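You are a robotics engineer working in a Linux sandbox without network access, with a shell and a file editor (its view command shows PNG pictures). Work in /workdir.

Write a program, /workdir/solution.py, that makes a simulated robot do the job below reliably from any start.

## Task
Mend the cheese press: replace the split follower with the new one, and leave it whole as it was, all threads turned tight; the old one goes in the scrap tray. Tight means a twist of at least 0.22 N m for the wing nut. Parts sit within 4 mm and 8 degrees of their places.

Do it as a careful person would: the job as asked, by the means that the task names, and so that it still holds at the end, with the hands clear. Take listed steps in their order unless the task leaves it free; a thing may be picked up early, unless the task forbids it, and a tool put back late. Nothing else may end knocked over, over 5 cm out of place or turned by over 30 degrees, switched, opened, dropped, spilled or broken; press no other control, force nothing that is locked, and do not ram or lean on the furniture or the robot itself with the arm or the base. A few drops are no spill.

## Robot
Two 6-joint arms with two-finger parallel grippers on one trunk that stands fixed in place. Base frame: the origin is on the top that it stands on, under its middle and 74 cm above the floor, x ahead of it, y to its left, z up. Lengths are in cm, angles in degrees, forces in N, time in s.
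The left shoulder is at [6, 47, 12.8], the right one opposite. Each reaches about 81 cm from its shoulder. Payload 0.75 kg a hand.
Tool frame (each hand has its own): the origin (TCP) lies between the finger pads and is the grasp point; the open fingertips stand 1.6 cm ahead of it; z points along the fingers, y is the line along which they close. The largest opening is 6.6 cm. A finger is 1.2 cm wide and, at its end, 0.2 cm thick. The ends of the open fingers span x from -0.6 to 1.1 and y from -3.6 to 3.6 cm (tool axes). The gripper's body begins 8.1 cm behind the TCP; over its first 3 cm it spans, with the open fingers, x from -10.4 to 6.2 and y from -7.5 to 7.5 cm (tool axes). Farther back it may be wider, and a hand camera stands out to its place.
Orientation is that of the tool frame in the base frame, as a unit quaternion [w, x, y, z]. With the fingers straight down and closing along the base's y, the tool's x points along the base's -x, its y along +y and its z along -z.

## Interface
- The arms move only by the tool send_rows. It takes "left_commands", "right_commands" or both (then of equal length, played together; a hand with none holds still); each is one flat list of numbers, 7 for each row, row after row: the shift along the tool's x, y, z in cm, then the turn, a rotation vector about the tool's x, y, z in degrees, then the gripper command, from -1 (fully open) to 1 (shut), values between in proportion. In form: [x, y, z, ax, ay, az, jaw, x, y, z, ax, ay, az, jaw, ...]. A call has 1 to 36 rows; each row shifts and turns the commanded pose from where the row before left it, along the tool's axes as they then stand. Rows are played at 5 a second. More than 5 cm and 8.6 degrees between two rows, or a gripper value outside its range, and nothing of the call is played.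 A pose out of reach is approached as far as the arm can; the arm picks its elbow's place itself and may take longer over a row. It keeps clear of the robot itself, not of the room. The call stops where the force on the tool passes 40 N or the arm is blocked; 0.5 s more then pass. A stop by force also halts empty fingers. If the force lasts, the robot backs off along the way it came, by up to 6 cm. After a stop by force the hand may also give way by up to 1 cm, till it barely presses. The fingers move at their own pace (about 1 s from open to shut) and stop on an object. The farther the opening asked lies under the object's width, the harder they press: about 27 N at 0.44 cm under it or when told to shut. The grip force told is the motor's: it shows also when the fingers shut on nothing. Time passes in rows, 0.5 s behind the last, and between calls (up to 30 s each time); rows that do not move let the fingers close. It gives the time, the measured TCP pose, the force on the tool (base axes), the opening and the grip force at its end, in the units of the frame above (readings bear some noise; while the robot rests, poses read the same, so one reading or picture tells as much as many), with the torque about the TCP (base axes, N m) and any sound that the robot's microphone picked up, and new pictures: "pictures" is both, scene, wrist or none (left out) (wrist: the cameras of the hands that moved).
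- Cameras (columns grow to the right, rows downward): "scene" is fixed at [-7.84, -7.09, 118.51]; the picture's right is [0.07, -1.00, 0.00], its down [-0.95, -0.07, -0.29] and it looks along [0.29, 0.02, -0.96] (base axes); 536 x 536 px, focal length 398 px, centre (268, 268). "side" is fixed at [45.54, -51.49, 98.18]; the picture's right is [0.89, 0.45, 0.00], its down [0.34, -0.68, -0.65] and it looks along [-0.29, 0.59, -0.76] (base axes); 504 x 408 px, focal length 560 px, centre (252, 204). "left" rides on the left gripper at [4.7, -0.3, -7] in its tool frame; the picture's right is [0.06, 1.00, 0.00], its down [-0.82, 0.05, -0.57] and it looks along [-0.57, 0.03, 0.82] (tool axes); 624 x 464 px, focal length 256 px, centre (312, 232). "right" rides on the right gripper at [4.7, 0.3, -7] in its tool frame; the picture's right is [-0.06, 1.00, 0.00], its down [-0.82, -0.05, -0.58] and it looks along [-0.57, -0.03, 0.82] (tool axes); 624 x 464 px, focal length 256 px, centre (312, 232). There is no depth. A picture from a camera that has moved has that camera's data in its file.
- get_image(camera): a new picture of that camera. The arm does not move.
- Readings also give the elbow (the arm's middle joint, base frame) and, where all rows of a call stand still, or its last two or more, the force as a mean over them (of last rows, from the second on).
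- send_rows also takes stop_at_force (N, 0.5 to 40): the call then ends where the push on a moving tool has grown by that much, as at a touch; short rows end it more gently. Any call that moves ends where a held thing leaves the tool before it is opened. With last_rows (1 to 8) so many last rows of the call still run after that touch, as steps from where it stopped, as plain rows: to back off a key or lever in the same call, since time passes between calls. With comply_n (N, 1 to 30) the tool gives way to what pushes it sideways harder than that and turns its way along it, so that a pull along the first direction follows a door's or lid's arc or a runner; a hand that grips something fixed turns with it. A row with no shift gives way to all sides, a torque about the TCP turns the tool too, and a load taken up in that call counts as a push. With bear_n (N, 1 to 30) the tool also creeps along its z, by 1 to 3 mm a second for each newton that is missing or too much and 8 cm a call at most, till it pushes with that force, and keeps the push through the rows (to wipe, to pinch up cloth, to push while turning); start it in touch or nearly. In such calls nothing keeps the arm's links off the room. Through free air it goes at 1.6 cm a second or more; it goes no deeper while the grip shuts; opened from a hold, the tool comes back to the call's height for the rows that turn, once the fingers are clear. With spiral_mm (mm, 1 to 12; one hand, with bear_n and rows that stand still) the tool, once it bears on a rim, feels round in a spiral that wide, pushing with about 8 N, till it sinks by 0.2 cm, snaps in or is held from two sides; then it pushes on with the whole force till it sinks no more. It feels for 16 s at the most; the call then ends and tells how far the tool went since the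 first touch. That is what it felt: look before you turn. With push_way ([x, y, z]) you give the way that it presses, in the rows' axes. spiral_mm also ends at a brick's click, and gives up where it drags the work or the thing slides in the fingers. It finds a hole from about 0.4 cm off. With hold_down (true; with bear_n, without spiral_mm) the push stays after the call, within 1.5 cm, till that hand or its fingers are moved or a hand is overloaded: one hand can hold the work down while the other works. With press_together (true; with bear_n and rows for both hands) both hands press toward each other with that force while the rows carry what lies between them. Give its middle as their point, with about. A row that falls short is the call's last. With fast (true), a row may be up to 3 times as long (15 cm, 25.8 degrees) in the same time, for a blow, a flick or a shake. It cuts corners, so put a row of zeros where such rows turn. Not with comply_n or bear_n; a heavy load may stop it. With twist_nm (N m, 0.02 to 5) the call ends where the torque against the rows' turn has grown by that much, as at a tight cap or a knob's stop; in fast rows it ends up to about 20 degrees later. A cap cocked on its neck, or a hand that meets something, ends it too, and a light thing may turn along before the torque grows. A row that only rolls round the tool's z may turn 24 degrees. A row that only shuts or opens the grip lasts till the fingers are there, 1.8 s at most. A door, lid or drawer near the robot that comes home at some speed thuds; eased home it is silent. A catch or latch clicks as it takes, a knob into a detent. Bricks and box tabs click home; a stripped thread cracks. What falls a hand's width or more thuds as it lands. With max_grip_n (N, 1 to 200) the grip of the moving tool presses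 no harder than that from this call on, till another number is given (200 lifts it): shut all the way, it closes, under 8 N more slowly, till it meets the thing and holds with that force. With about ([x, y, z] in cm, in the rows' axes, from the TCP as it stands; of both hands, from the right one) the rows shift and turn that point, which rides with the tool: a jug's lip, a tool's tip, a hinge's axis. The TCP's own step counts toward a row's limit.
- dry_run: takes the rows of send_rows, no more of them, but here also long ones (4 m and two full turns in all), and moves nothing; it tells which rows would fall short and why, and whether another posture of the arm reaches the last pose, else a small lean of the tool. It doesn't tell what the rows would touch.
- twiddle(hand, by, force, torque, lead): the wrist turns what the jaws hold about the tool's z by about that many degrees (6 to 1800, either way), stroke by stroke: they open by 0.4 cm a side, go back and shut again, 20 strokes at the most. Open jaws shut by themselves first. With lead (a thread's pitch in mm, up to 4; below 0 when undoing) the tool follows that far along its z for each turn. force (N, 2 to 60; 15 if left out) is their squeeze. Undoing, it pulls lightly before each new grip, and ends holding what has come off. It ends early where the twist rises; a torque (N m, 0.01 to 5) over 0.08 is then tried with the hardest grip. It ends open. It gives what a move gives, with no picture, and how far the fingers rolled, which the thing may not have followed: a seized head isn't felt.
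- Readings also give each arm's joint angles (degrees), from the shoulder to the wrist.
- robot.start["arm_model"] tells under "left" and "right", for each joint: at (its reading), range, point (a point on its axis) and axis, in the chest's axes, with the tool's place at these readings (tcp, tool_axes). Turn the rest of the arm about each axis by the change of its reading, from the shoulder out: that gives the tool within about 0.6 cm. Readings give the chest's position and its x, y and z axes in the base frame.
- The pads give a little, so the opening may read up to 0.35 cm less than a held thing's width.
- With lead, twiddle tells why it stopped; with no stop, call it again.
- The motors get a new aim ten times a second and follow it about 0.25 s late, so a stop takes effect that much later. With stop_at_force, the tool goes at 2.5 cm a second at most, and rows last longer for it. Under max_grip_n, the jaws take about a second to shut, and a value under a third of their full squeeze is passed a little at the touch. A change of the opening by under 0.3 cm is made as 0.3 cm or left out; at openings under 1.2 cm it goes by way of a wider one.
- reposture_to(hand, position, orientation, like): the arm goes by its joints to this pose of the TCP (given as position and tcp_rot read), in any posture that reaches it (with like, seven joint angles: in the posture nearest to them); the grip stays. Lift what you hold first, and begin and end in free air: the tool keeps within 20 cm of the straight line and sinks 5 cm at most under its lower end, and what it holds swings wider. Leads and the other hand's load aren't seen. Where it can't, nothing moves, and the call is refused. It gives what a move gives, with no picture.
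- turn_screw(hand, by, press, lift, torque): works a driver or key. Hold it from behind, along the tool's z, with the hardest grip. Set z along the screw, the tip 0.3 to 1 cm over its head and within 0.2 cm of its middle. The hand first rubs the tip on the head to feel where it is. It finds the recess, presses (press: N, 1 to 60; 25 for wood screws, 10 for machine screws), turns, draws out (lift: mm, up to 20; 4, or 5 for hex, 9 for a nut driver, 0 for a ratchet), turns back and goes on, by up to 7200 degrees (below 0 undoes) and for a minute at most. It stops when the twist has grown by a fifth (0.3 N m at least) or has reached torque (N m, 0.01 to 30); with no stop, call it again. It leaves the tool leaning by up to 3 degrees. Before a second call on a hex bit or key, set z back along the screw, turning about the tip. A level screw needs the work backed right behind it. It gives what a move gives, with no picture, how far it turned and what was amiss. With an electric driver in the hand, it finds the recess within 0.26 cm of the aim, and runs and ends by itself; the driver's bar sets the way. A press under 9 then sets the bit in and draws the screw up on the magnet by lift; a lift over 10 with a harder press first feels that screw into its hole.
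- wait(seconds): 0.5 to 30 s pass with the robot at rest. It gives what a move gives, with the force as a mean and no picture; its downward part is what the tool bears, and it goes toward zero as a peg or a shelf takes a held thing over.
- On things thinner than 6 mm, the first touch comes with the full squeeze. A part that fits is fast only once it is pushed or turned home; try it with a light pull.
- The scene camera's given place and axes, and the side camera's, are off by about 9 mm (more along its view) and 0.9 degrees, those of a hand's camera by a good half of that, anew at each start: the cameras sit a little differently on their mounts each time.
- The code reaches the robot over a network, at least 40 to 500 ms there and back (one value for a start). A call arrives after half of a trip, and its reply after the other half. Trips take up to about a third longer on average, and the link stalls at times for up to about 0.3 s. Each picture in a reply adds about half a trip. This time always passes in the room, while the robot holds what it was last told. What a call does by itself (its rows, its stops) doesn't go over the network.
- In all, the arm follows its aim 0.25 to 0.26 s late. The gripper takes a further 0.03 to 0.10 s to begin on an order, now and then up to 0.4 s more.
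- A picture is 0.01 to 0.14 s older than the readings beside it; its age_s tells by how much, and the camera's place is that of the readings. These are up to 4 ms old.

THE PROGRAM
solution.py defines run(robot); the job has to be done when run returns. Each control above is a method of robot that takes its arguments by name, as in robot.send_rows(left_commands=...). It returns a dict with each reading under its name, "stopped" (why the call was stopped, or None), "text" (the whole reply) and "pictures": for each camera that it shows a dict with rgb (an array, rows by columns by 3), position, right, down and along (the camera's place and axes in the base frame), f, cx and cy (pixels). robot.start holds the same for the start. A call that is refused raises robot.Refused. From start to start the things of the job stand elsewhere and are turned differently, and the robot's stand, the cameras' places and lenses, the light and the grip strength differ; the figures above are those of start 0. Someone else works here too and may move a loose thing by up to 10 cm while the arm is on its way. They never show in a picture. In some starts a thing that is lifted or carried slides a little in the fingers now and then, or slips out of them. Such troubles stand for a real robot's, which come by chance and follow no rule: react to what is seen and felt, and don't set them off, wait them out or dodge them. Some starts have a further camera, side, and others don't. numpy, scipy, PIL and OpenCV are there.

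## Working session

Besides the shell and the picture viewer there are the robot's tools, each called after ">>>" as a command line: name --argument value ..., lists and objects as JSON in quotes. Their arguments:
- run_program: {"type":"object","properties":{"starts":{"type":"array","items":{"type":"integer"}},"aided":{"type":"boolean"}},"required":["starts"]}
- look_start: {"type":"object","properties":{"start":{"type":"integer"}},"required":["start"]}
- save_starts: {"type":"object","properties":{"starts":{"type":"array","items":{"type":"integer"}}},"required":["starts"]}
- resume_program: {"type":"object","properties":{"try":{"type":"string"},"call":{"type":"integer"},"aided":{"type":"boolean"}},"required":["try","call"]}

Start 0 reads:
clock: 0.0
left_position: [34.56, 48.82, 31.51]
left_tcp_rot: [-0.006, 0.0, 1.0, 0.001]
left_wrist_force: [0.9, -0.2, 0.2]
left_ft_torque: [-0.01, -0.03, -0.01]
left_gripper_width: 6.59
left_finger_force: 0.1
left_joint angles: [-3.5, -11.3, 0.0, 85.6, -0.2, 106.5, -3.6]
left_elbow: [5.99, 47.0, 43.39]
right_position: [30.05, -47.01, 32.5]
right_tcp_rot: [-0.006, 0.002, 1.0, 0.0]
right_wrist_force: [-0.3, -0.5, -0.2]
right_ft_torque: [-0.01, 0.04, -0.02]
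right_gripper_width: 6.59
right_finger_force: 0.0
right_joint angles: [0.0, -19.1, 0.0, 90.9, 0.0, 108.9, 0.1]
right_elbow: [1.81, -47.01, 43.1]
chest position: [-0.01, -0.01, 12.81]
chest axes: [[1.0, 0.0, 0.0], [0.0, 1.0, 0.0], [0.0, 0.0, 1.0]]
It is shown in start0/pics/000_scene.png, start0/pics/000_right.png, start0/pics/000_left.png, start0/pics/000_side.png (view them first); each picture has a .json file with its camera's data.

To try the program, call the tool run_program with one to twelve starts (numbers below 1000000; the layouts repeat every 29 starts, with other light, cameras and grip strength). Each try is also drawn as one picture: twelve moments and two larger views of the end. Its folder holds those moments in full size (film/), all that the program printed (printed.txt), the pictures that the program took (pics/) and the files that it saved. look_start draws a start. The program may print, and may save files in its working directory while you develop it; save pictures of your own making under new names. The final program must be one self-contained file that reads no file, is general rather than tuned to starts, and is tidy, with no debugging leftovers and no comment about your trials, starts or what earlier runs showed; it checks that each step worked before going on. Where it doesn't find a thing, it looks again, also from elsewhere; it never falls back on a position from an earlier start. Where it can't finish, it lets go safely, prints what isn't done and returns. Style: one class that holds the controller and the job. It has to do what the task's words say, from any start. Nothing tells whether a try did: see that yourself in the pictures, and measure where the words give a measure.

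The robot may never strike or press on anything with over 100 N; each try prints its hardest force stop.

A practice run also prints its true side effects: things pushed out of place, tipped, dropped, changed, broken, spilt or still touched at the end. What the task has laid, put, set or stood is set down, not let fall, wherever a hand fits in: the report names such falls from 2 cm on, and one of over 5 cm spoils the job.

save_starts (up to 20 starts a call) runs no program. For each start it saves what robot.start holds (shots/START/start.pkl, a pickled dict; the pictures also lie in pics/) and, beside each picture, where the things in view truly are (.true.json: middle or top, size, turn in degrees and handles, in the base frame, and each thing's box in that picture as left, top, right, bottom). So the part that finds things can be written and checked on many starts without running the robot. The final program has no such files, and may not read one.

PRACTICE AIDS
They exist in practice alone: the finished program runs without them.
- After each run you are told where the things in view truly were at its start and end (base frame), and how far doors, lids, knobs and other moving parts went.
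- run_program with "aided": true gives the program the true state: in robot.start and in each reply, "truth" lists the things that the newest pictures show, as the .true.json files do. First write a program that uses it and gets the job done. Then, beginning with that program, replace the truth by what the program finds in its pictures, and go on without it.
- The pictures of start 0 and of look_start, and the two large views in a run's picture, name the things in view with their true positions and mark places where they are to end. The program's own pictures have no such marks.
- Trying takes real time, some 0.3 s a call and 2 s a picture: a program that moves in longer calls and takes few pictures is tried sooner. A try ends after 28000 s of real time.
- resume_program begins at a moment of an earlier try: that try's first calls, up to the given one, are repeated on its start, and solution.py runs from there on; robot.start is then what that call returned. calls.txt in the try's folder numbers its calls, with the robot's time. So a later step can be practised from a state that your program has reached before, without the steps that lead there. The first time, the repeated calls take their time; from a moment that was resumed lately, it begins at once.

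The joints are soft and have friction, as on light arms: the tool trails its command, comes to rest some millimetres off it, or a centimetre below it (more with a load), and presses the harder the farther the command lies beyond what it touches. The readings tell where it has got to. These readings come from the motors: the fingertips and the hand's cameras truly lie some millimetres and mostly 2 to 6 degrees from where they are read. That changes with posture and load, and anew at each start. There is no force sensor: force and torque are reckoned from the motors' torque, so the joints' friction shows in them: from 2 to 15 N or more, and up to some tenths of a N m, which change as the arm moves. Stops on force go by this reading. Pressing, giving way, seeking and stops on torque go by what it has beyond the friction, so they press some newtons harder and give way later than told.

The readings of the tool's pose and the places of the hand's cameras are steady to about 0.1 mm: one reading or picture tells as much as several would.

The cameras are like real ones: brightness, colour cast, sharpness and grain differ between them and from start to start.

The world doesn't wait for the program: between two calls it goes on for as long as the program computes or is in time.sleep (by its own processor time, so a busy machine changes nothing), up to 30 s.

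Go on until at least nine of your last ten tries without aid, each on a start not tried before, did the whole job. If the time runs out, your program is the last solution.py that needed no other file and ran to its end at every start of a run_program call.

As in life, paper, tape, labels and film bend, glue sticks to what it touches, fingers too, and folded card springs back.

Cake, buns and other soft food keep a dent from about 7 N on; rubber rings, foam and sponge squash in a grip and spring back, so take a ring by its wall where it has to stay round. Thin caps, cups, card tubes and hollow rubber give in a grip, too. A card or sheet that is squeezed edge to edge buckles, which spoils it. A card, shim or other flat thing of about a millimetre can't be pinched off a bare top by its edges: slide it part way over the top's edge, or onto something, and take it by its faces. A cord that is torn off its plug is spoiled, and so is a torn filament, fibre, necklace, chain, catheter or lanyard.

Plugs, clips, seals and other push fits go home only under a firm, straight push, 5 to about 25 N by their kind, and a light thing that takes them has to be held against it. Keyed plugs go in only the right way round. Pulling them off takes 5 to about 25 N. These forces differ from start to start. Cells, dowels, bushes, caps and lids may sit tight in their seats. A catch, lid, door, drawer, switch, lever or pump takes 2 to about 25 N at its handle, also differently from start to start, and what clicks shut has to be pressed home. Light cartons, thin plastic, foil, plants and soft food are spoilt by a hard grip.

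```bash
cd /workdir && ls -laR . | head -50 && cat start0/pics/*.json; nproc; free -g; python3 -c "import cv2, scipy, numpy; print(cv2.__version__, scipy.__version__, numpy.__version__)"; pip list 2>/dev/null
```

```text
.:
total 16
drwxr-xr-x  4 agent agent 4096 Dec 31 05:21 .
drwxr-xr-x 22 root  root  4096 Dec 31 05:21 ..
drwxr-xr-x  2 agent agent 4096 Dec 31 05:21 pics
drwxr-xr-x  3 agent agent 4096 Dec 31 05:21 start0

./pics:
total 8
drwxr-xr-x 2 agent agent 4096 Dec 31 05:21 .
drwxr-xr-x 4 agent agent 4096 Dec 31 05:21 ..

./start0:
total 12
drwxr-xr-x 3 agent agent 4096 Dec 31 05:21 .
drwxr-xr-x 4 agent agent 4096 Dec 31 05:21 ..
drwxr-xr-x 2 agent agent 4096 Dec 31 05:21 pics

./start0/pics:
total 1544
drwxr-xr-x 2 agent agent   4096 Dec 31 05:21 .
drwxr-xr-x 3 agent agent   4096 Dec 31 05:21 ..
-rw-r--r-- 1 agent agent    194 Jan  1  1970 000_left.json
-rw-r--r-- 1 agent agent 388993 Jan  1  1970 000_left.png
-rw-r--r-- 1 agent agent    196 Jan  1  1970 000_right.json
-rw-r--r-- 1 agent agent 426464 Jan  1  1970 000_right.png
-rw-r--r-- 1 agent agent    196 Jan  1  1970 000_scene.json
-rw-r--r-- 1 agent agent 414153 Jan  1  1970 000_scene.png
-rw-r--r-- 1 agent agent    194 Jan  1  1970 000_side.json
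-rw-r--r-- 1 agent agent 317466 Jan  1  1970 000_side.png
{"position": [29.87, 48.49, 38.49], "right": [-0.0613, 0.9981, 0.0026], "down": [0.8237, 0.0492, 0.5648], "along": [0.5637, 0.0367, -0.8252], "f": 255.8, "cx": 312.0, "cy": 232.0, "age_s": 0.04}{"position": [25.55, -46.76, 39.59], "right": [0.0621, 0.9981, -0.001], "down": [0.8233, -0.0506, 0.5655], "along": [0.5643, -0.036, -0.8248], "f": 255.8, "cx": 312.0, "cy": 232.0, "age_s": 0.037}{"position": [-7.84, -7.09, 118.51], "right": [0.0727, -0.9974, 0.0], "down": [-0.9544, -0.0695, -0.2903], "along": [0.2895, 0.0211, -0.9569], "f": 397.7, "cx": 268.0, "cy": 268.0, "age_s": 0.072}{"position": [45.54, -51.49, 98.18], "right": [0.894, 0.4481, 0.0], "down": [0.3387, -0.6757, -0.6547], "along": [-0.2934, 0.5853, -0.7559], "f": 560.5, "cx": 252.0, "cy": 204.0, "age_s": 0.063}2
               total        used        free      shared  buff/cache   available
Mem:               3           0           3           0           0           3
Swap:              0           0           0
4.12.0 1.16.1 2.3.5
```

View /workdir/start0/pics/000_scene.png

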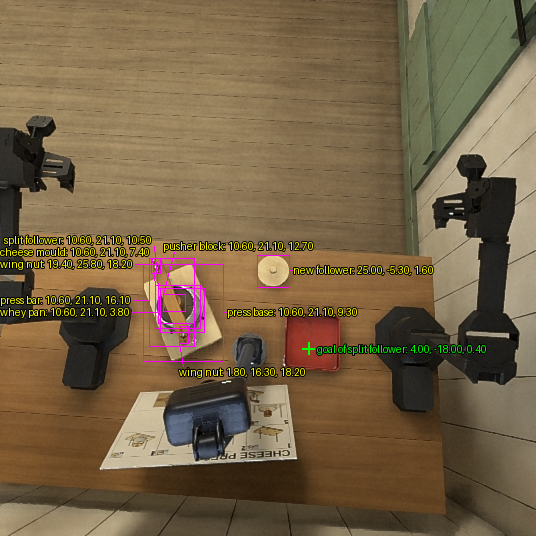

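View /workdir/start0/pics/000_side.png

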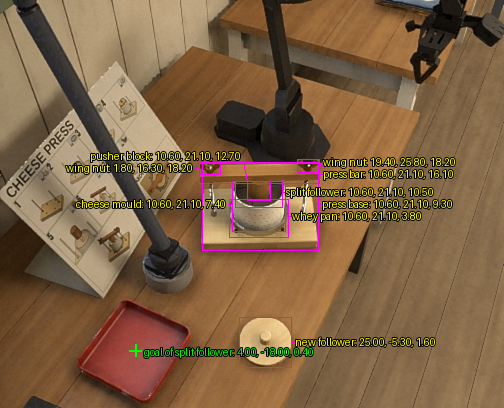

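View /workdir/start0/pics/000_right.png

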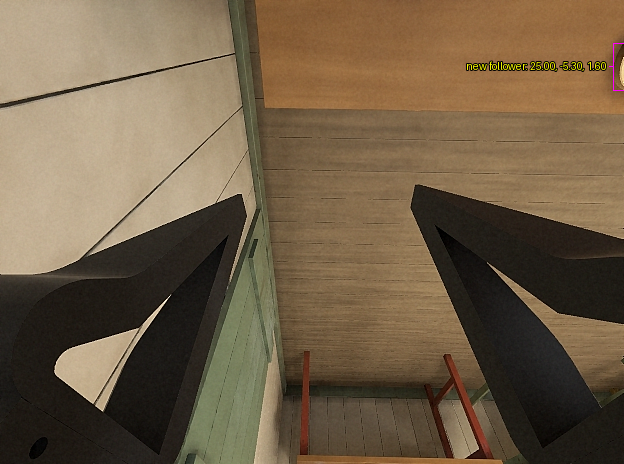

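View /workdir/start0/pics/000_left.png

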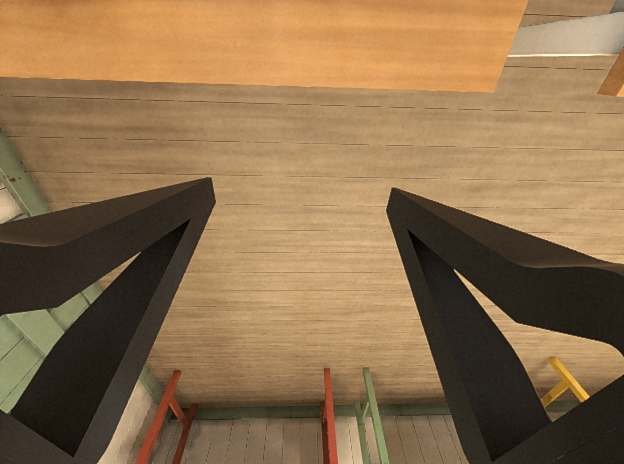

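>>> save_starts --starts '[0,1,2,3,4,5,6,7,8,9,10,11,12,13,14,15,16,17,18,19]'

```text
shots/0: start.pkl, pics/000_scene.true.json, pics/000_right.true.json, pics/000_left.true.json, pics/000_side.true.json
shots/1: start.pkl, pics/000_scene.true.json, pics/000_right.true.json, pics/000_left.true.json, pics/000_side.true.json
shots/2: start.pkl, pics/000_scene.true.json, pics/000_right.true.json, pics/000_left.true.json, pics/000_side.true.json
shots/3: start.pkl, pics/000_scene.true.json, pics/000_right.true.json, pics/000_left.true.json, pics/000_side.true.json
shots/4: start.pkl, pics/000_scene.true.json, pics/000_right.true.json, pics/000_left.true.json, pics/000_side.true.json
shots/5: start.pkl, pics/000_scene.true.json, pics/000_right.true.json, pics/000_left.true.json, pics/000_side.true.json
shots/6: start.pkl, pics/000_scene.true.json, pics/000_right.true.json, pics/000_left.true.json, pics/000_side.true.json
shots/7: start.pkl, pics/000_scene.true.json, pics/000_right.true.json, pics/000_left.true.json, pics/000_side.true.json
shots/8: start.pkl, pics/000_scene.true.json, pics/000_right.true.json, pics/000_left.true.json, pics/000_side.true.json
shots/9: start.pkl, pics/000_scene.true.json, pics/000_right.true.json, pics/000_left.true.json, pics/000_side.true.json
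shots/10: start.pkl, pics/000_scene.true.json, pics/000_right.true.json, pics/000_left.true.json, pics/000_side.true.json
shots/11: start.pkl, pics/000_scene.true.json, pics/000_right.true.json, pics/000_left.true.json, pics/000_side.true.json
shots/12: start.pkl, pics/000_scene.true.json, pics/000_right.true.json, pics/000_left.true.json, pics/000_side.true.json
shots/13: start.pkl, pics/000_scene.true.json, pics/000_right.true.json, pics/000_left.true.json, pics/000_side.true.json
shots/14: start.pkl, pics/000_scene.true.json, pics/000_right.true.json, pics/000_left.true.json, pics/000_side.true.json
shots/15: start.pkl, pics/000_scene.true.json, pics/000_right.true.json, pics/000_left.true.json, pics/000_side.true.json
shots/16: start.pkl, pics/000_scene.true.json, pics/000_right.true.json, pics/000_left.true.json, pics/000_side.true.json
shots/17: start.pkl, pics/000_scene.true.json, pics/000_right.true.json, pics/000_left.true.json, pics/000_side.true.json
shots/18: start.pkl, pics/000_scene.true.json, pics/000_right.true.json, pics/000_left.true.json, pics/000_side.true.json
shots/19: start.pkl, pics/000_scene.true.json, pics/000_right.true.json, pics/000_left.true.json, pics/000_side.true.json
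```

>>> save_starts --starts '[20,21,22,23,24,25,26,27,28]'

```text
shots/20: start.pkl, pics/000_scene.true.json, pics/000_right.true.json, pics/000_left.true.json, pics/000_side.true.json
shots/21: start.pkl, pics/000_scene.true.json, pics/000_right.true.json, pics/000_left.true.json, pics/000_side.true.json
shots/22: start.pkl, pics/000_scene.true.json, pics/000_right.true.json, pics/000_left.true.json, pics/000_side.true.json
shots/23: start.pkl, pics/000_scene.true.json, pics/000_right.true.json, pics/000_left.true.json, pics/000_side.true.json
shots/24: start.pkl, pics/000_scene.true.json, pics/000_right.true.json, pics/000_left.true.json, pics/000_side.true.json
shots/25: start.pkl, pics/000_scene.true.json, pics/000_right.true.json, pics/000_left.true.json, pics/000_side.true.json
shots/26: start.pkl, pics/000_scene.true.json, pics/000_right.true.json, pics/000_left.true.json, pics/000_side.true.json
shots/27: start.pkl, pics/000_scene.true.json, pics/000_right.true.json, pics/000_left.true.json, pics/000_side.true.json
shots/28: start.pkl, pics/000_scene.true.json, pics/000_right.true.json, pics/000_left.true.json, pics/000_side.true.json
```

```bash
cd /workdir && ls -la shots/0 shots/0/pics; cat shots/0/pics/000_scene.true.json; echo; python3 -c "
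import pickle, pprint
s=pickle.load(open('shots/0/start.pkl','rb'))
for k,v in s.items():
    if k=='pictures':
        for c,p in v.items(): print(c,{a:(b if a!='rgb' else b.shape) for a,b in p.items()})
    else: print(k,':',v)
"
```

```text
shots/0:
total 3160
drwxr-xr-x  3 agent agent    4096 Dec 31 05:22 .
drwxr-xr-x 31 agent agent    4096 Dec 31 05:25 ..
drwxr-xr-x  2 agent agent    4096 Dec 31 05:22 pics
-rw-r--r--  1 agent agent 3221050 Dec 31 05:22 start.pkl

shots/0/pics:
total 1620
drwxr-xr-x 2 agent agent   4096 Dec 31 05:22 .
drwxr-xr-x 3 agent agent   4096 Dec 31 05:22 ..
-rw-r--r-- 1 agent agent    194 Jan  1  1970 000_left.json
-rw-r--r-- 1 agent agent 417923 Jan  1  1970 000_left.png
-rw-r--r-- 1 agent agent   1291 Jan  1  1970 000_left.true.json
-rw-r--r-- 1 agent agent    196 Jan  1  1970 000_right.json
-rw-r--r-- 1 agent agent 452208 Jan  1  1970 000_right.png
-rw-r--r-- 1 agent agent   1318 Jan  1  1970 000_right.true.json
-rw-r--r-- 1 agent agent    196 Jan  1  1970 000_scene.json
-rw-r--r-- 1 agent agent 421096 Jan  1  1970 000_scene.png
-rw-r--r-- 1 agent agent   1552 Jan  1  1970 000_scene.true.json
-rw-r--r-- 1 agent agent    194 Jan  1  1970 000_side.json
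-rw-r--r-- 1 agent agent 318270 Jan  1  1970 000_side.png
-rw-r--r-- 1 agent agent   1552 Jan  1  1970 000_side.true.json
{"time_s": 0.0, "things": [{"name": "press base", "centre": [10.6, 21.1, 9.3], "size": [25.0, 16.0, 18.5], "yaw": 28.0, "tilt": 0, "foot_top_z": [0.0, 18.5], "box": [143, 264, 223, 361]}, {"name": "whey pan", "centre": [10.6, 21.1, 3.8], "size": [13.2, 13.2, 1.6], "yaw": 28.0, "tilt": 0, "foot_top_z": [3.0, 4.6], "box": [160, 288, 204, 332]}, {"name": "cheese mould", "centre": [10.6, 21.1, 7.4], "size": [11.2, 11.2, 8.0], "yaw": 28.0, "tilt": 0, "foot_top_z": [3.4, 11.4], "box": [155, 285, 200, 328]}, {"name": "new follower", "centre": [25.0, -5.3, 1.6], "size": [10.0, 10.0, 3.1], "yaw": -116.0, "tilt": 0, "foot_top_z": [0.0, 3.1], "box": [257, 255, 289, 287]}, {"name": "pusher block", "centre": [10.6, 21.1, 12.7], "size": [4.8, 4.8, 5.0], "yaw": 28.0, "tilt": 0, "foot_top_z": [10.2, 15.2], "box": [163, 294, 185, 311]}, {"name": "press bar", "centre": [10.6, 21.1, 16.1], "size": [24.4, 3.2, 1.8], "yaw": 28.0, "tilt": 0, "foot_top_z": [15.2, 17.0], "box": [149, 258, 194, 346]}, {"name": "wing nut", "centre": [1.8, 16.3, 18.2], "size": [4.4, 1.8, 2.5], "yaw": 28.0, "tilt": 0, "foot_top_z": [17.0, 19.4], "box": [179, 326, 188, 343]}, {"name": "wing nut", "centre": [19.4, 25.8, 18.2], "size": [4.4, 1.8, 2.5], "yaw": 28.0, "tilt": 0, "foot_top_z": [17.0, 19.4], "box": [151, 258, 160, 273]}, {"name": "split follower", "centre": [10.6, 21.1, 10.5], "size": [10.0, 10.0, 3.1], "yaw": 28.0, "tilt": 0, "foot_top_z": [9.0, 12.1], "box": [158, 288, 194, 323]}, {"name": "scrap", "top": [4.0, -18.0, 0.4], "size": [15.4, 15.4], "yaw": 90.0}]}
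stopped : None
text : clock: 0.0
left_position: [34.56, 48.82, 31.51]
left_tcp_rot: [-0.006, 0.0, 1.0, 0.001]
left_wrist_force: [0.9, -0.2, 0.2]
left_ft_torque: [-0.01, -0.03, -0.01]
left_gripper_width: 6.59
left_finger_force: 0.1
left_joint angles: [-3.5, -11.3, 0.0, 85.6, -0.2, 106.5, -3.6]
left_elbow: [5.99, 47.0, 43.39]
right_position: [30.05, -47.01, 32.5]
right_tcp_rot: [-0.006, 0.002, 1.0, 0.0]
right_wrist_force: [-0.3, -0.5, -0.2]
right_ft_torque: [-0.01, 0.04, -0.02]
right_gripper_width: 6.59
right_finger_force: 0.0
right_joint angles: [0.0, -19.1, 0.0, 90.9, 0.0, 108.9, 0.1]
right_elbow: [1.81, -47.01, 43.1]
chest position: [-0.01, -0.01, 12.81]
chest axes: [[1.0, 0.0, 0.0], [0.0, 1.0, 0.0], [0.0, 0.0, 1.0]]
clock : 0.0
left_position : [34.56, 48.82, 31.51]
left_tcp_rot : [-0.006, 0.0, 1.0, 0.001]
left_wrist_force : [0.9, -0.2, 0.2]
left_ft_torque : [-0.01, -0.03, -0.01]
left_gripper_width : 6.59
left_finger_force : 0.1
left_joint angles : [-3.5, -11.3, 0.0, 85.6, -0.2, 106.5, -3.6]
left_elbow : [5.99, 47.0, 43.39]
right_position : [30.05, -47.01, 32.5]
right_tcp_rot : [-0.006, 0.002, 1.0, 0.0]
right_wrist_force : [-0.3, -0.5, -0.2]
right_ft_torque : [-0.01, 0.04, -0.02]
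right_gripper_width : 6.59
right_finger_force : 0.0
right_joint angles : [0.0, -19.1, 0.0, 90.9, 0.0, 108.9, 0.1]
right_elbow : [1.81, -47.01, 43.1]
chest position : [-0.01, -0.01, 12.81]
chest axes : [[1.0, 0.0, 0.0], [0.0, 1.0, 0.0], [0.0, 0.0, 1.0]]
scene {'position': array([ -7.84,  -7.09, 118.51]), 'right': array([ 0.0727, -0.9974,  0.    ]), 'down': array([-0.9544, -0.0695, -0.2903]), 'along': array([ 0.2895,  0.0211, -0.9569]), 'f': 397.7, 'cx': 268.0, 'cy': 268.0, 'age_s': 0.072, 'rgb': (536, 536, 3)}
right {'position': array([ 25.55, -46.76,  39.59]), 'right': array([ 0.0621,  0.9981, -0.001 ]), 'down': array([ 0.8233, -0.0506,  0.5655]), 'along': array([ 0.5643, -0.036 , -0.8248]), 'f': 255.8, 'cx': 312.0, 'cy': 232.0, 'age_s': 0.037, 'rgb': (464, 624, 3)}
left {'position': array([29.87, 48.49, 38.49]), 'right': array([-0.0613,  0.9981,  0.0026]), 'down': array([0.8237, 0.0492, 0.5648]), 'along': array([ 0.5637,  0.0367, -0.8252]), 'f': 255.8, 'cx': 312.0, 'cy': 232.0, 'age_s': 0.04, 'rgb': (464, 624, 3)}
side {'position': array([ 45.54, -51.49,  98.18]), 'right': array([0.894 , 0.4481, 0.    ]), 'down': array([ 0.3387, -0.6757, -0.6547]), 'along': array([-0.2934,  0.5853, -0.7559]), 'f': 560.5, 'cx': 252.0, 'cy': 204.0, 'age_s': 0.063, 'rgb': (408, 504, 3)}
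arm_model : {'left': {'at': [-3.54, -11.26, 0.01, 85.56, -0.17, 106.46, -3.6], 'range': [[-175.0, 175.0], [-104.0, 70.0], [0.0, 0.0], [2.0, 178.0], [-175.0, 175.0], [-105.0, 126.0], [-175.0, 175.0]], 'point': [[6.0, 47.0, -4.8], [6.0, 47.0, 0.0], [6.0, 47.0, 0.0], [5.98, 47.0, 30.59], [25.2, 48.19, 36.0], [34.81, 48.78, 38.7], [34.67, 48.81, 28.23]], 'axis': [[0.0, 0.0, -1.0], [-0.0618, 0.9981, 0.0], [0.0, 0.0, 0.0], [-0.0618, 0.9981, 0.0], [-0.9609, -0.0595, -0.2705], [-0.0626, 0.998, 0.0029], [0.0135, -0.002, 0.9999]], 'slides': [False, False, False, False, False, False, False], 'tcp': [34.55, 48.82, 18.73], 'tool_axes': [[-0.9999, -0.0007, 0.0127], [-0.0007, 1.0, 0.002], [-0.0127, 0.002, -0.9999]]}, 'right': {'at': [-0.01, -19.12, 0.0, 90.93, -0.01, 108.93, 0.12], 'range': [[-175.0, 175.0], [-104.0, 70.0], [0.0, 0.0], [2.0, 178.0], [-175.0, 175.0], [-105.0, 126.0], [-175.0, 175.0]], 'point': [[6.0, -47.0, -4.8], [6.0, -47.0, 0.0], [6.0, -47.0, 0.0], [1.8, -47.0, 30.3], [20.8, -47.0, 36.54], [30.3, -47.0, 39.67], [30.17, -47.0, 29.19]], 'axis': [[0.0, 0.0, 1.0], [0.0001, 1.0, 0.0], [0.0, 0.0, 0.0], [0.0001, 1.0, 0.0], [0.95, -0.0001, 0.3122], [0.0002, 1.0, -0.0002], [-0.0128, -0.0002, -0.9999]], 'slides': [False, False, False, False, False, False, False], 'tcp': [30.05, -47.01, 19.69], 'tool_axes': [[-0.9999, 0.0031, 0.012], [0.0031, 1.0, -0.0002], [-0.012, -0.0002, -0.9999]]}}
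```

```bash
cd /workdir && python3 -c "
import pickle, json, numpy as np
from PIL import Image
ims=[]
for i in range(29):
    s=pickle.load(open(f'shots/{i}/start.pkl','rb'))
    t=json.load(open(f'shots/{i}/pics/000_scene.true.json'))['things']
    d={}
    for x in t: d.setdefault(x['name'],[]).append(x)
    b=d['press base'][0]
    print(i,'base',b['centre'],b['size'],b['yaw'],'new',d['new follower'][0]['centre'][:2],'scrap',d['scrap'][0]['top'],d['scrap'][0]['yaw'],'nuts',[(n['yaw'],n['foot_top_z']) for n in d['wing nut']], [k for k in d if k not in ('press base','new follower','scrap','wing nut','whey pan','cheese mould','pusher block','press bar','split follower')], list(s['pictures']))
for i in range(29):
    s=pickle.load(open(f'shots/{i}/start.pkl','rb'))
    p=s['pictures']['scene']
    print(i,p['position'],p['along'],p['f'],p['rgb'].shape,s['pictures']['left']['f'],s['pictures']['left']['rgb'].shape,s['left_position'],s['right_position'],s['chest position'], s['arm_model']['left']['point'][1])
    ims.append(np.array(Image.fromarray(p['rgb']).resize((536,536))))
for k in range(0,29,12):
    sub=ims[k:k+12]
    while len(sub)<12: sub.append(np.zeros_like(ims[0]))
    Image.fromarray(np.vstack([np.hstack(sub[j:j+4]) for j in (0,4,8)])).save(f'/tmp/m{k}.png')
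"
python3 -c "
import json
from collections import Counter
c=Counter()
for i in range(29):
    for x in json.load(open(f'/workdir/shots/{i}/pics/000_scene.true.json'))['things']:
        c[(x['name'],tuple(x['size']),tuple(x.get('foot_top_z',[])))]+=1
for k in sorted(c): print(k,c[k])
"
```

```text
0 base [10.6, 21.1, 9.3] [25.0, 16.0, 18.5] 28.0 new [25.0, -5.3] scrap [4.0, -18.0, 0.4] 90.0 nuts [(28.0, [17.0, 19.4]), (28.0, [17.0, 19.4])] [] ['scene', 'right', 'left', 'side']
1 base [19.6, 11.7, 9.3] [25.0, 16.0, 18.5] 93.0 new [21.8, -20.4] scrap [4.0, -23.0, 0.4] 90.0 nuts [(93.0, [17.0, 19.4]), (93.0, [17.0, 19.4])] [] ['scene', 'right', 'left', 'side']
2 base [19.0, 5.5, 9.3] [25.0, 16.0, 18.5] 103.0 new [31.2, -20.5] scrap [9.0, -23.0, 0.4] 90.0 nuts [(103.0, [17.0, 19.4]), (103.0, [17.0, 19.4])] ['scrap tray'] ['scene', 'right', 'left', 'side']
3 base [10.9, 21.6, 9.3] [25.0, 16.0, 18.5] 127.0 new [22.8, -19.0] scrap [4.0, -18.0, 0.4] 90.0 nuts [(127.0, [17.0, 19.4]), (127.0, [17.0, 19.4])] [] ['scene', 'right', 'left', 'side']
4 base [17.8, -5.9, 9.3] [25.0, 16.0, 18.5] -88.0 new [4.4, 28.4] scrap [21.0, 23.0, 0.4] -90.0 nuts [(-88.0, [17.0, 19.4]), (-88.0, [17.0, 19.4])] ['leaflet', 'scrap tray'] ['scene', 'right', 'left', 'side']
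5 base [18.2, -12.9, 9.3] [25.0, 16.0, 18.5] -108.0 new [2.8, 29.4] scrap [21.0, 23.0, 0.4] -90.0 nuts [(-108.0, [17.0, 19.4]), (-108.0, [17.0, 19.4])] ['scrap tray', 'leaflet'] ['scene', 'right', 'left', 'side']
6 base [17.7, 16.9, 9.3] [25.0, 16.0, 18.5] 68.0 new [29.3, -27.5] scrap [9.0, -23.0, 0.4] 90.0 nuts [(68.0, [17.0, 19.4]), (68.0, [17.0, 19.4])] [] ['scene', 'right', 'left', 'side']
7 base [12.0, 20.8, 9.3] [25.0, 16.0, 18.5] 48.0 new [23.5, -6.5] scrap [4.0, -18.0, 0.4] 90.0 nuts [(48.0, [17.0, 19.4]), (48.0, [17.0, 19.4])] [] ['scene', 'right', 'left', 'side']
8 base [9.8, 20.5, 9.3] [25.0, 16.0, 18.5] 26.0 new [20.4, -2.0] scrap [4.0, -18.0, 0.4] 90.0 nuts [(26.0, [17.0, 19.4]), (26.0, [17.0, 19.4])] [] ['scene', 'right', 'left', 'side']
9 base [16.5, 10.5, 9.3] [25.0, 16.0, 18.5] 89.0 new [25.0, -14.1] scrap [4.0, -18.0, 0.4] 90.0 nuts [(89.0, [17.0, 19.4]), (89.0, [17.0, 19.4])] [] ['scene', 'right', 'left', 'side']
10 base [1.3, -20.8, 9.3] [25.0, 16.0, 18.5] -98.0 new [-16.8, 10.6] scrap [1.0, 23.0, 0.4] -90.0 nuts [(-98.0, [17.0, 19.4]), (-98.0, [17.0, 19.4])] ['leaflet'] ['scene', 'right', 'left', 'side']
11 base [12.2, 21.6, 9.3] [25.0, 16.0, 18.5] 125.0 new [14.4, -2.1] scrap [4.0, -18.0, 0.4] 90.0 nuts [(125.0, [17.0, 19.4]), (125.0, [17.0, 19.4])] [] ['scene', 'right', 'left', 'side']
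12 base [19.0, -6.1, 9.3] [25.0, 16.0, 18.5] -71.0 new [1.8, 20.3] scrap [21.0, 23.0, 0.4] -90.0 nuts [(-71.0, [17.0, 19.4]), (-71.0, [17.0, 19.4])] ['leaflet', 'scrap tray'] ['scene', 'right', 'left', 'side']
13 base [10.7, 22.0, 9.3] [25.0, 16.0, 18.5] 148.0 new [16.8, -3.5] scrap [9.0, -23.0, 0.4] 90.0 nuts [(148.0, [17.0, 19.4]), (148.0, [17.0, 19.4])] [] ['scene', 'right', 'left', 'side']
14 base [17.6, -7.7, 9.3] [25.0, 16.0, 18.5] -96.0 new [4.0, 25.2] scrap [21.0, 23.0, 0.4] -90.0 nuts [(-96.0, [17.0, 19.4]), (-96.0, [17.0, 19.4])] ['leaflet', 'scrap tray'] ['scene', 'right', 'left', 'side']
15 base [11.2, 22.1, 9.3] [25.0, 16.0, 18.5] 158.0 new [25.2, -22.9] scrap [4.0, -18.0, 0.4] 90.0 nuts [(158.0, [17.0, 19.4]), (158.0, [17.0, 19.4])] [] ['scene', 'right', 'left', 'side']
16 base [16.1, 21.6, 9.3] [25.0, 16.0, 18.5] 80.0 new [29.3, -25.3] scrap [9.0, -23.0, 0.4] 90.0 nuts [(80.0, [17.0, 19.4]), (80.0, [17.0, 19.4])] [] ['scene', 'right', 'left', 'side']
17 base [19.6, 8.3, 9.3] [25.0, 16.0, 18.5] 77.0 new [25.0, -16.5] scrap [4.0, -18.0, 0.4] 90.0 nuts [(77.0, [17.0, 19.4]), (77.0, [17.0, 19.4])] ['scrap tray'] ['scene', 'right', 'left', 'side']
18 base [22.8, 19.4, 9.3] [25.0, 16.0, 18.5] 104.0 new [26.9, -7.9] scrap [9.0, -18.0, 0.4] 90.0 nuts [(104.0, [17.0, 19.4]), (104.0, [17.0, 19.4])] [] ['scene', 'right', 'left', 'side']
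19 base [9.9, 21.2, 9.3] [25.0, 16.0, 18.5] 127.0 new [23.7, -4.3] scrap [4.0, -18.0, 0.4] 90.0 nuts [(127.0, [17.0, 19.4]), (127.0, [17.0, 19.4])] [] ['scene', 'right', 'left', 'side']
20 base [15.8, 20.2, 9.3] [25.0, 16.0, 18.5] 108.0 new [20.1, -14.4] scrap [4.0, -18.0, 0.4] 90.0 nuts [(108.0, [17.0, 19.4]), (108.0, [17.0, 19.4])] [] ['scene', 'right', 'left', 'side']
21 base [6.8, 21.6, 9.3] [25.0, 16.0, 18.5] 154.0 new [22.1, -7.8] scrap [4.0, -18.0, 0.4] 90.0 nuts [(154.0, [17.0, 19.4]), (154.0, [17.0, 19.4])] [] ['scene', 'right', 'left', 'side']
22 base [10.9, 26.2, 9.3] [25.0, 16.0, 18.5] 32.0 new [20.2, 4.0] scrap [4.0, -18.0, 0.4] 90.0 nuts [(32.0, [17.0, 19.4]), (32.0, [17.0, 19.4])] [] ['scene', 'right', 'left', 'side']
23 base [6.3, 21.6, 9.3] [25.0, 16.0, 18.5] 60.0 new [17.1, -1.8] scrap [4.0, -18.0, 0.4] 90.0 nuts [(60.0, [17.0, 19.4]), (60.0, [17.0, 19.4])] [] ['scene', 'right', 'left', 'side']
24 base [14.8, 24.0, 9.3] [25.0, 16.0, 18.5] 92.0 new [24.7, -6.5] scrap [4.0, -18.0, 0.4] 90.0 nuts [(92.0, [17.0, 19.4]), (92.0, [17.0, 19.4])] [] ['scene', 'right', 'left', 'side']
25 base [20.3, 16.2, 9.3] [25.0, 16.0, 18.5] 84.0 new [21.9, -18.3] scrap [4.0, -18.0, 0.4] 90.0 nuts [(84.0, [17.0, 19.4]), (84.0, [17.0, 19.4])] [] ['scene', 'right', 'left', 'side']
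26 base [19.3, -5.4, 9.3] [25.0, 16.0, 18.5] -111.0 new [2.4, 19.4] scrap [21.0, 23.0, 0.4] -90.0 nuts [(-111.0, [17.0, 19.4]), (-111.0, [17.0, 19.4])] ['leaflet', 'scrap tray'] ['scene', 'right', 'left', 'side']
27 base [16.5, 8.0, 9.3] [25.0, 16.0, 18.5] 87.0 new [24.8, -16.6] scrap [4.0, -18.0, 0.4] 90.0 nuts [(87.0, [17.0, 19.4]), (87.0, [17.0, 19.4])] [] ['scene', 'right', 'left', 'side']
28 base [18.1, 16.3, 9.3] [25.0, 16.0, 18.5] 75.0 new [29.9, -14.4] scrap [9.0, -23.0, 0.4] 90.0 nuts [(75.0, [17.0, 19.4]), (75.0, [17.0, 19.4])] [] ['scene', 'right', 'left', 'side']
0 [ -7.84  -7.09 118.51] [ 0.2895  0.0211 -0.9569] 397.7 (536, 536, 3) 255.8 (464, 624, 3) [34.56, 48.82, 31.51] [30.05, -47.01, 32.5] [-0.01, -0.01, 12.81] [6.0, 47.0, 0.0]
1 [ 36.4  -12.49 103.59] [-0.2157  0.1357 -0.967 ] 606.0 (536, 536, 3) 255.8 (464, 624, 3) [30.16, 18.47, 31.45] [30.05, -47.04, 32.49] [0.01, 0.01, 12.81] [6.0, 47.0, 0.0]
2 [ 18.33 -21.42 140.06] [ 0.0256  0.0998 -0.9947] 736.3 (536, 536, 3) 255.8 (464, 624, 3) [27.8, 7.61, 31.41] [25.72, -13.14, 31.47] [-0.0, -0.02, 12.8] [6.0, 47.0, 0.0]
3 [ 54.72 -11.62 142.51] [-0.3149  0.1372 -0.9392] 736.3 (536, 536, 3) 255.8 (464, 624, 3) [26.41, 40.45, 37.03] [30.05, -46.97, 32.51] [0.01, 0.01, 12.79] [6.0, 47.0, 0.0]
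4 [-0.75 -2.39 99.67] [ 0.1422  0.098  -0.985 ] 667.0 (536, 536, 3) 255.8 (464, 624, 3) [26.33, 11.89, 31.47] [26.16, -12.08, 31.45] [0.02, 0.01, 12.8] [6.0, 47.0, 0.0]
5 [ -3.8   -2.85 103.6 ] [ 0.2077  0.0582 -0.9765] 660.3 (536, 536, 3) 255.8 (464, 624, 3) [30.08, 47.02, 32.51] [29.56, -19.38, 31.48] [-0.01, 0.01, 12.8] [6.0, 47.0, 0.0]
6 [ 54.87  17.9  138.94] [-0.2427 -0.2267 -0.9432] 736.3 (536, 536, 3) 255.8 (464, 624, 3) [32.89, 36.03, 31.55] [30.05, -47.03, 32.54] [-0.01, -0.01, 12.81] [6.0, 47.0, 0.0]
7 [ 48.3   -4.96 109.12] [-0.3773  0.1338 -0.9164] 685.0 (536, 536, 3) 255.8 (464, 624, 3) [33.81, 41.24, 31.53] [30.07, -47.04, 32.48] [-0.01, 0.02, 12.81] [6.0, 47.0, 0.0]
8 [ 36.08  -9.48 108.95] [-0.2531  0.1751 -0.9515] 664.4 (536, 536, 3) 255.8 (464, 624, 3) [23.76, 34.52, 36.96] [30.08, -47.03, 32.52] [-0.03, -0.01, 12.81] [6.0, 47.0, 0.0]
9 [ 43.59  -0.18 106.74] [-0.2987  0.0142 -0.9542] 736.3 (536, 536, 3) 255.8 (464, 624, 3) [29.05, 20.26, 31.5] [30.07, -47.02, 32.53] [-0.0, 0.01, 12.77] [6.0, 47.0, 0.0]
10 [ 15.6   18.22 116.83] [-0.1966 -0.1302 -0.9718] 607.0 (536, 536, 3) 255.8 (464, 624, 3) [30.07, 47.0, 32.5] [31.94, -37.45, 31.61] [-0.01, -0.01, 12.8] [6.0, 47.0, 0.0]
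11 [1.000e+00 7.000e-02 1.108e+02] [ 0.1808 -0.0071 -0.9835] 391.4 (536, 536, 3) 255.8 (464, 624, 3) [27.39, 31.58, 35.86] [30.06, -47.04, 32.5] [-0.0, 0.0, 12.81] [6.0, 47.0, 0.0]
12 [ -2.39 -11.14  99.92] [ 0.1786  0.1945 -0.9645] 736.3 (536, 536, 3) 255.8 (464, 624, 3) [25.57, 13.44, 34.06] [26.04, -12.37, 31.46] [-0.02, -0.0, 12.79] [6.0, 47.0, 0.0]
13 [ 37.11  16.48 110.96] [-0.2015 -0.158  -0.9667] 603.1 (536, 536, 3) 255.8 (464, 624, 3) [30.33, 43.4, 31.62] [30.05, -46.93, 32.48] [0.02, 0.01, 12.81] [6.0, 47.0, 0.0]
14 [ -7.28   0.24 101.48] [ 0.2247  0.0375 -0.9737] 736.3 (536, 536, 3) 255.8 (464, 624, 3) [27.22, 9.61, 31.34] [26.07, -12.43, 31.47] [0.0, -0.01, 12.8] [6.0, 47.0, 0.0]
15 [4.0780e+01 5.0000e-02 1.1436e+02] [-0.2363  0.0557 -0.9701] 716.4 (536, 536, 3) 255.8 (464, 624, 3) [30.91, 46.94, 35.53] [30.09, -47.01, 32.51] [0.01, 0.01, 12.78] [6.0, 47.0, 0.0]
16 [ 52.18  -6.92 107.94] [-0.339   0.0935 -0.9361] 613.4 (536, 536, 3) 255.8 (464, 624, 3) [28.86, 44.65, 31.61] [30.09, -47.01, 32.52] [-0.01, -0.0, 12.79] [6.0, 47.0, 0.0]
17 [  5.41 -12.87 104.36] [ 0.1071  0.1661 -0.9803] 589.6 (536, 536, 3) 255.8 (464, 624, 3) [25.45, 13.75, 31.43] [27.22, -9.58, 31.35] [0.0, -0.02, 12.79] [6.0, 47.0, 0.0]
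18 [ 50.71   6.   142.48] [-0.2416  0.0041 -0.9704] 736.3 (536, 536, 3) 255.8 (464, 624, 3) [28.68, 38.03, 31.62] [30.08, -46.93, 32.51] [0.01, 0.01, 12.8] [6.0, 47.0, 0.0]
19 [ 36.58   5.53 113.16] [-0.242  -0.0174 -0.9701] 654.4 (536, 536, 3) 255.8 (464, 624, 3) [29.54, 43.93, 31.6] [30.07, -46.98, 32.52] [0.01, -0.01, 12.78] [6.0, 47.0, 0.0]
20 [ 13.07 -12.55 110.23] [ 0.0284  0.1479 -0.9886] 615.4 (536, 536, 3) 255.8 (464, 624, 3) [27.77, 31.37, 31.55] [30.08, -47.03, 32.53] [-0.01, -0.01, 12.8] [6.0, 47.0, 0.0]
21 [ 44.71   0.8  108.82] [-0.3285  0.0601 -0.9426] 713.8 (536, 536, 3) 255.8 (464, 624, 3) [28.85, 38.29, 36.43] [30.05, -46.96, 32.51] [0.0, -0.02, 12.82] [6.0, 47.0, 0.0]
22 [ 46.08 -15.19 111.87] [-0.3322  0.2451 -0.9108] 658.3 (536, 536, 3) 255.8 (464, 624, 3) [33.27, 47.75, 31.56] [30.08, -47.07, 32.54] [0.0, -0.01, 12.82] [6.0, 47.0, 0.0]
23 [ 35.91 -20.46 109.3 ] [-0.2464  0.2773 -0.9287] 668.1 (536, 536, 3) 255.8 (464, 624, 3) [27.99, 31.14, 31.59] [30.04, -46.98, 32.49] [0.01, 0.01, 12.79] [6.0, 47.0, 0.0]
24 [ 43.55   2.8  109.35] [-0.3202  0.0541 -0.9458] 680.3 (536, 536, 3) 255.8 (464, 624, 3) [31.96, 39.51, 31.57] [30.06, -46.96, 32.47] [-0.0, -0.01, 12.79] [6.0, 47.0, 0.0]
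25 [ 28.27 -12.79 108.56] [-0.131   0.1659 -0.9774] 507.9 (536, 536, 3) 255.8 (464, 624, 3) [28.39, 30.69, 34.38] [30.06, -46.99, 32.5] [-0.0, 0.02, 12.79] [6.0, 47.0, 0.0]
26 [  7.29   4.38 101.73] [ 0.1133 -0.0169 -0.9934] 727.2 (536, 536, 3) 255.8 (464, 624, 3) [26.3, 11.97, 31.43] [27.35, -9.11, 31.37] [0.01, -0.0, 12.79] [6.0, 47.0, 0.0]
27 [ 47.26 -15.88 103.16] [-0.3546  0.1972 -0.914 ] 714.0 (536, 536, 3) 255.8 (464, 624, 3) [29.63, 19.3, 31.48] [30.07, -46.97, 32.53] [0.0, -0.0, 12.8] [6.0, 47.0, 0.0]
28 [ 43.67 -11.06 105.98] [-0.2785  0.1443 -0.9495] 641.3 (536, 536, 3) 255.8 (464, 624, 3) [32.61, 31.65, 31.54] [30.07, -46.94, 32.49] [0.01, 0.01, 12.81] [6.0, 47.0, 0.0]
('cheese mould', (11.2, 11.2, 8.0), (3.4, 11.4)) 29
('leaflet', (42.0, 19.3, 26.5), (0.0, 26.5)) 6
('new follower', (10.0, 10.0, 3.1), (0.0, 3.1)) 29
('press bar', (24.4, 3.2, 1.8), (15.2, 17.0)) 29
('press base', (25.0, 16.0, 18.5), (0.0, 18.5)) 29
('pusher block', (4.8, 4.8, 5.0), (10.2, 15.2)) 29
('scrap', (15.4, 15.4), ()) 29
('scrap tray', (16.0, 16.0, 2.5), (0.0, 2.5)) 7
('split follower', (10.0, 10.0, 3.1), (9.0, 12.1)) 29
('whey pan', (13.2, 13.2, 1.6), (3.0, 4.6)) 29
('wing nut', (4.4, 1.8, 2.5), (17.0, 19.4)) 58
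```

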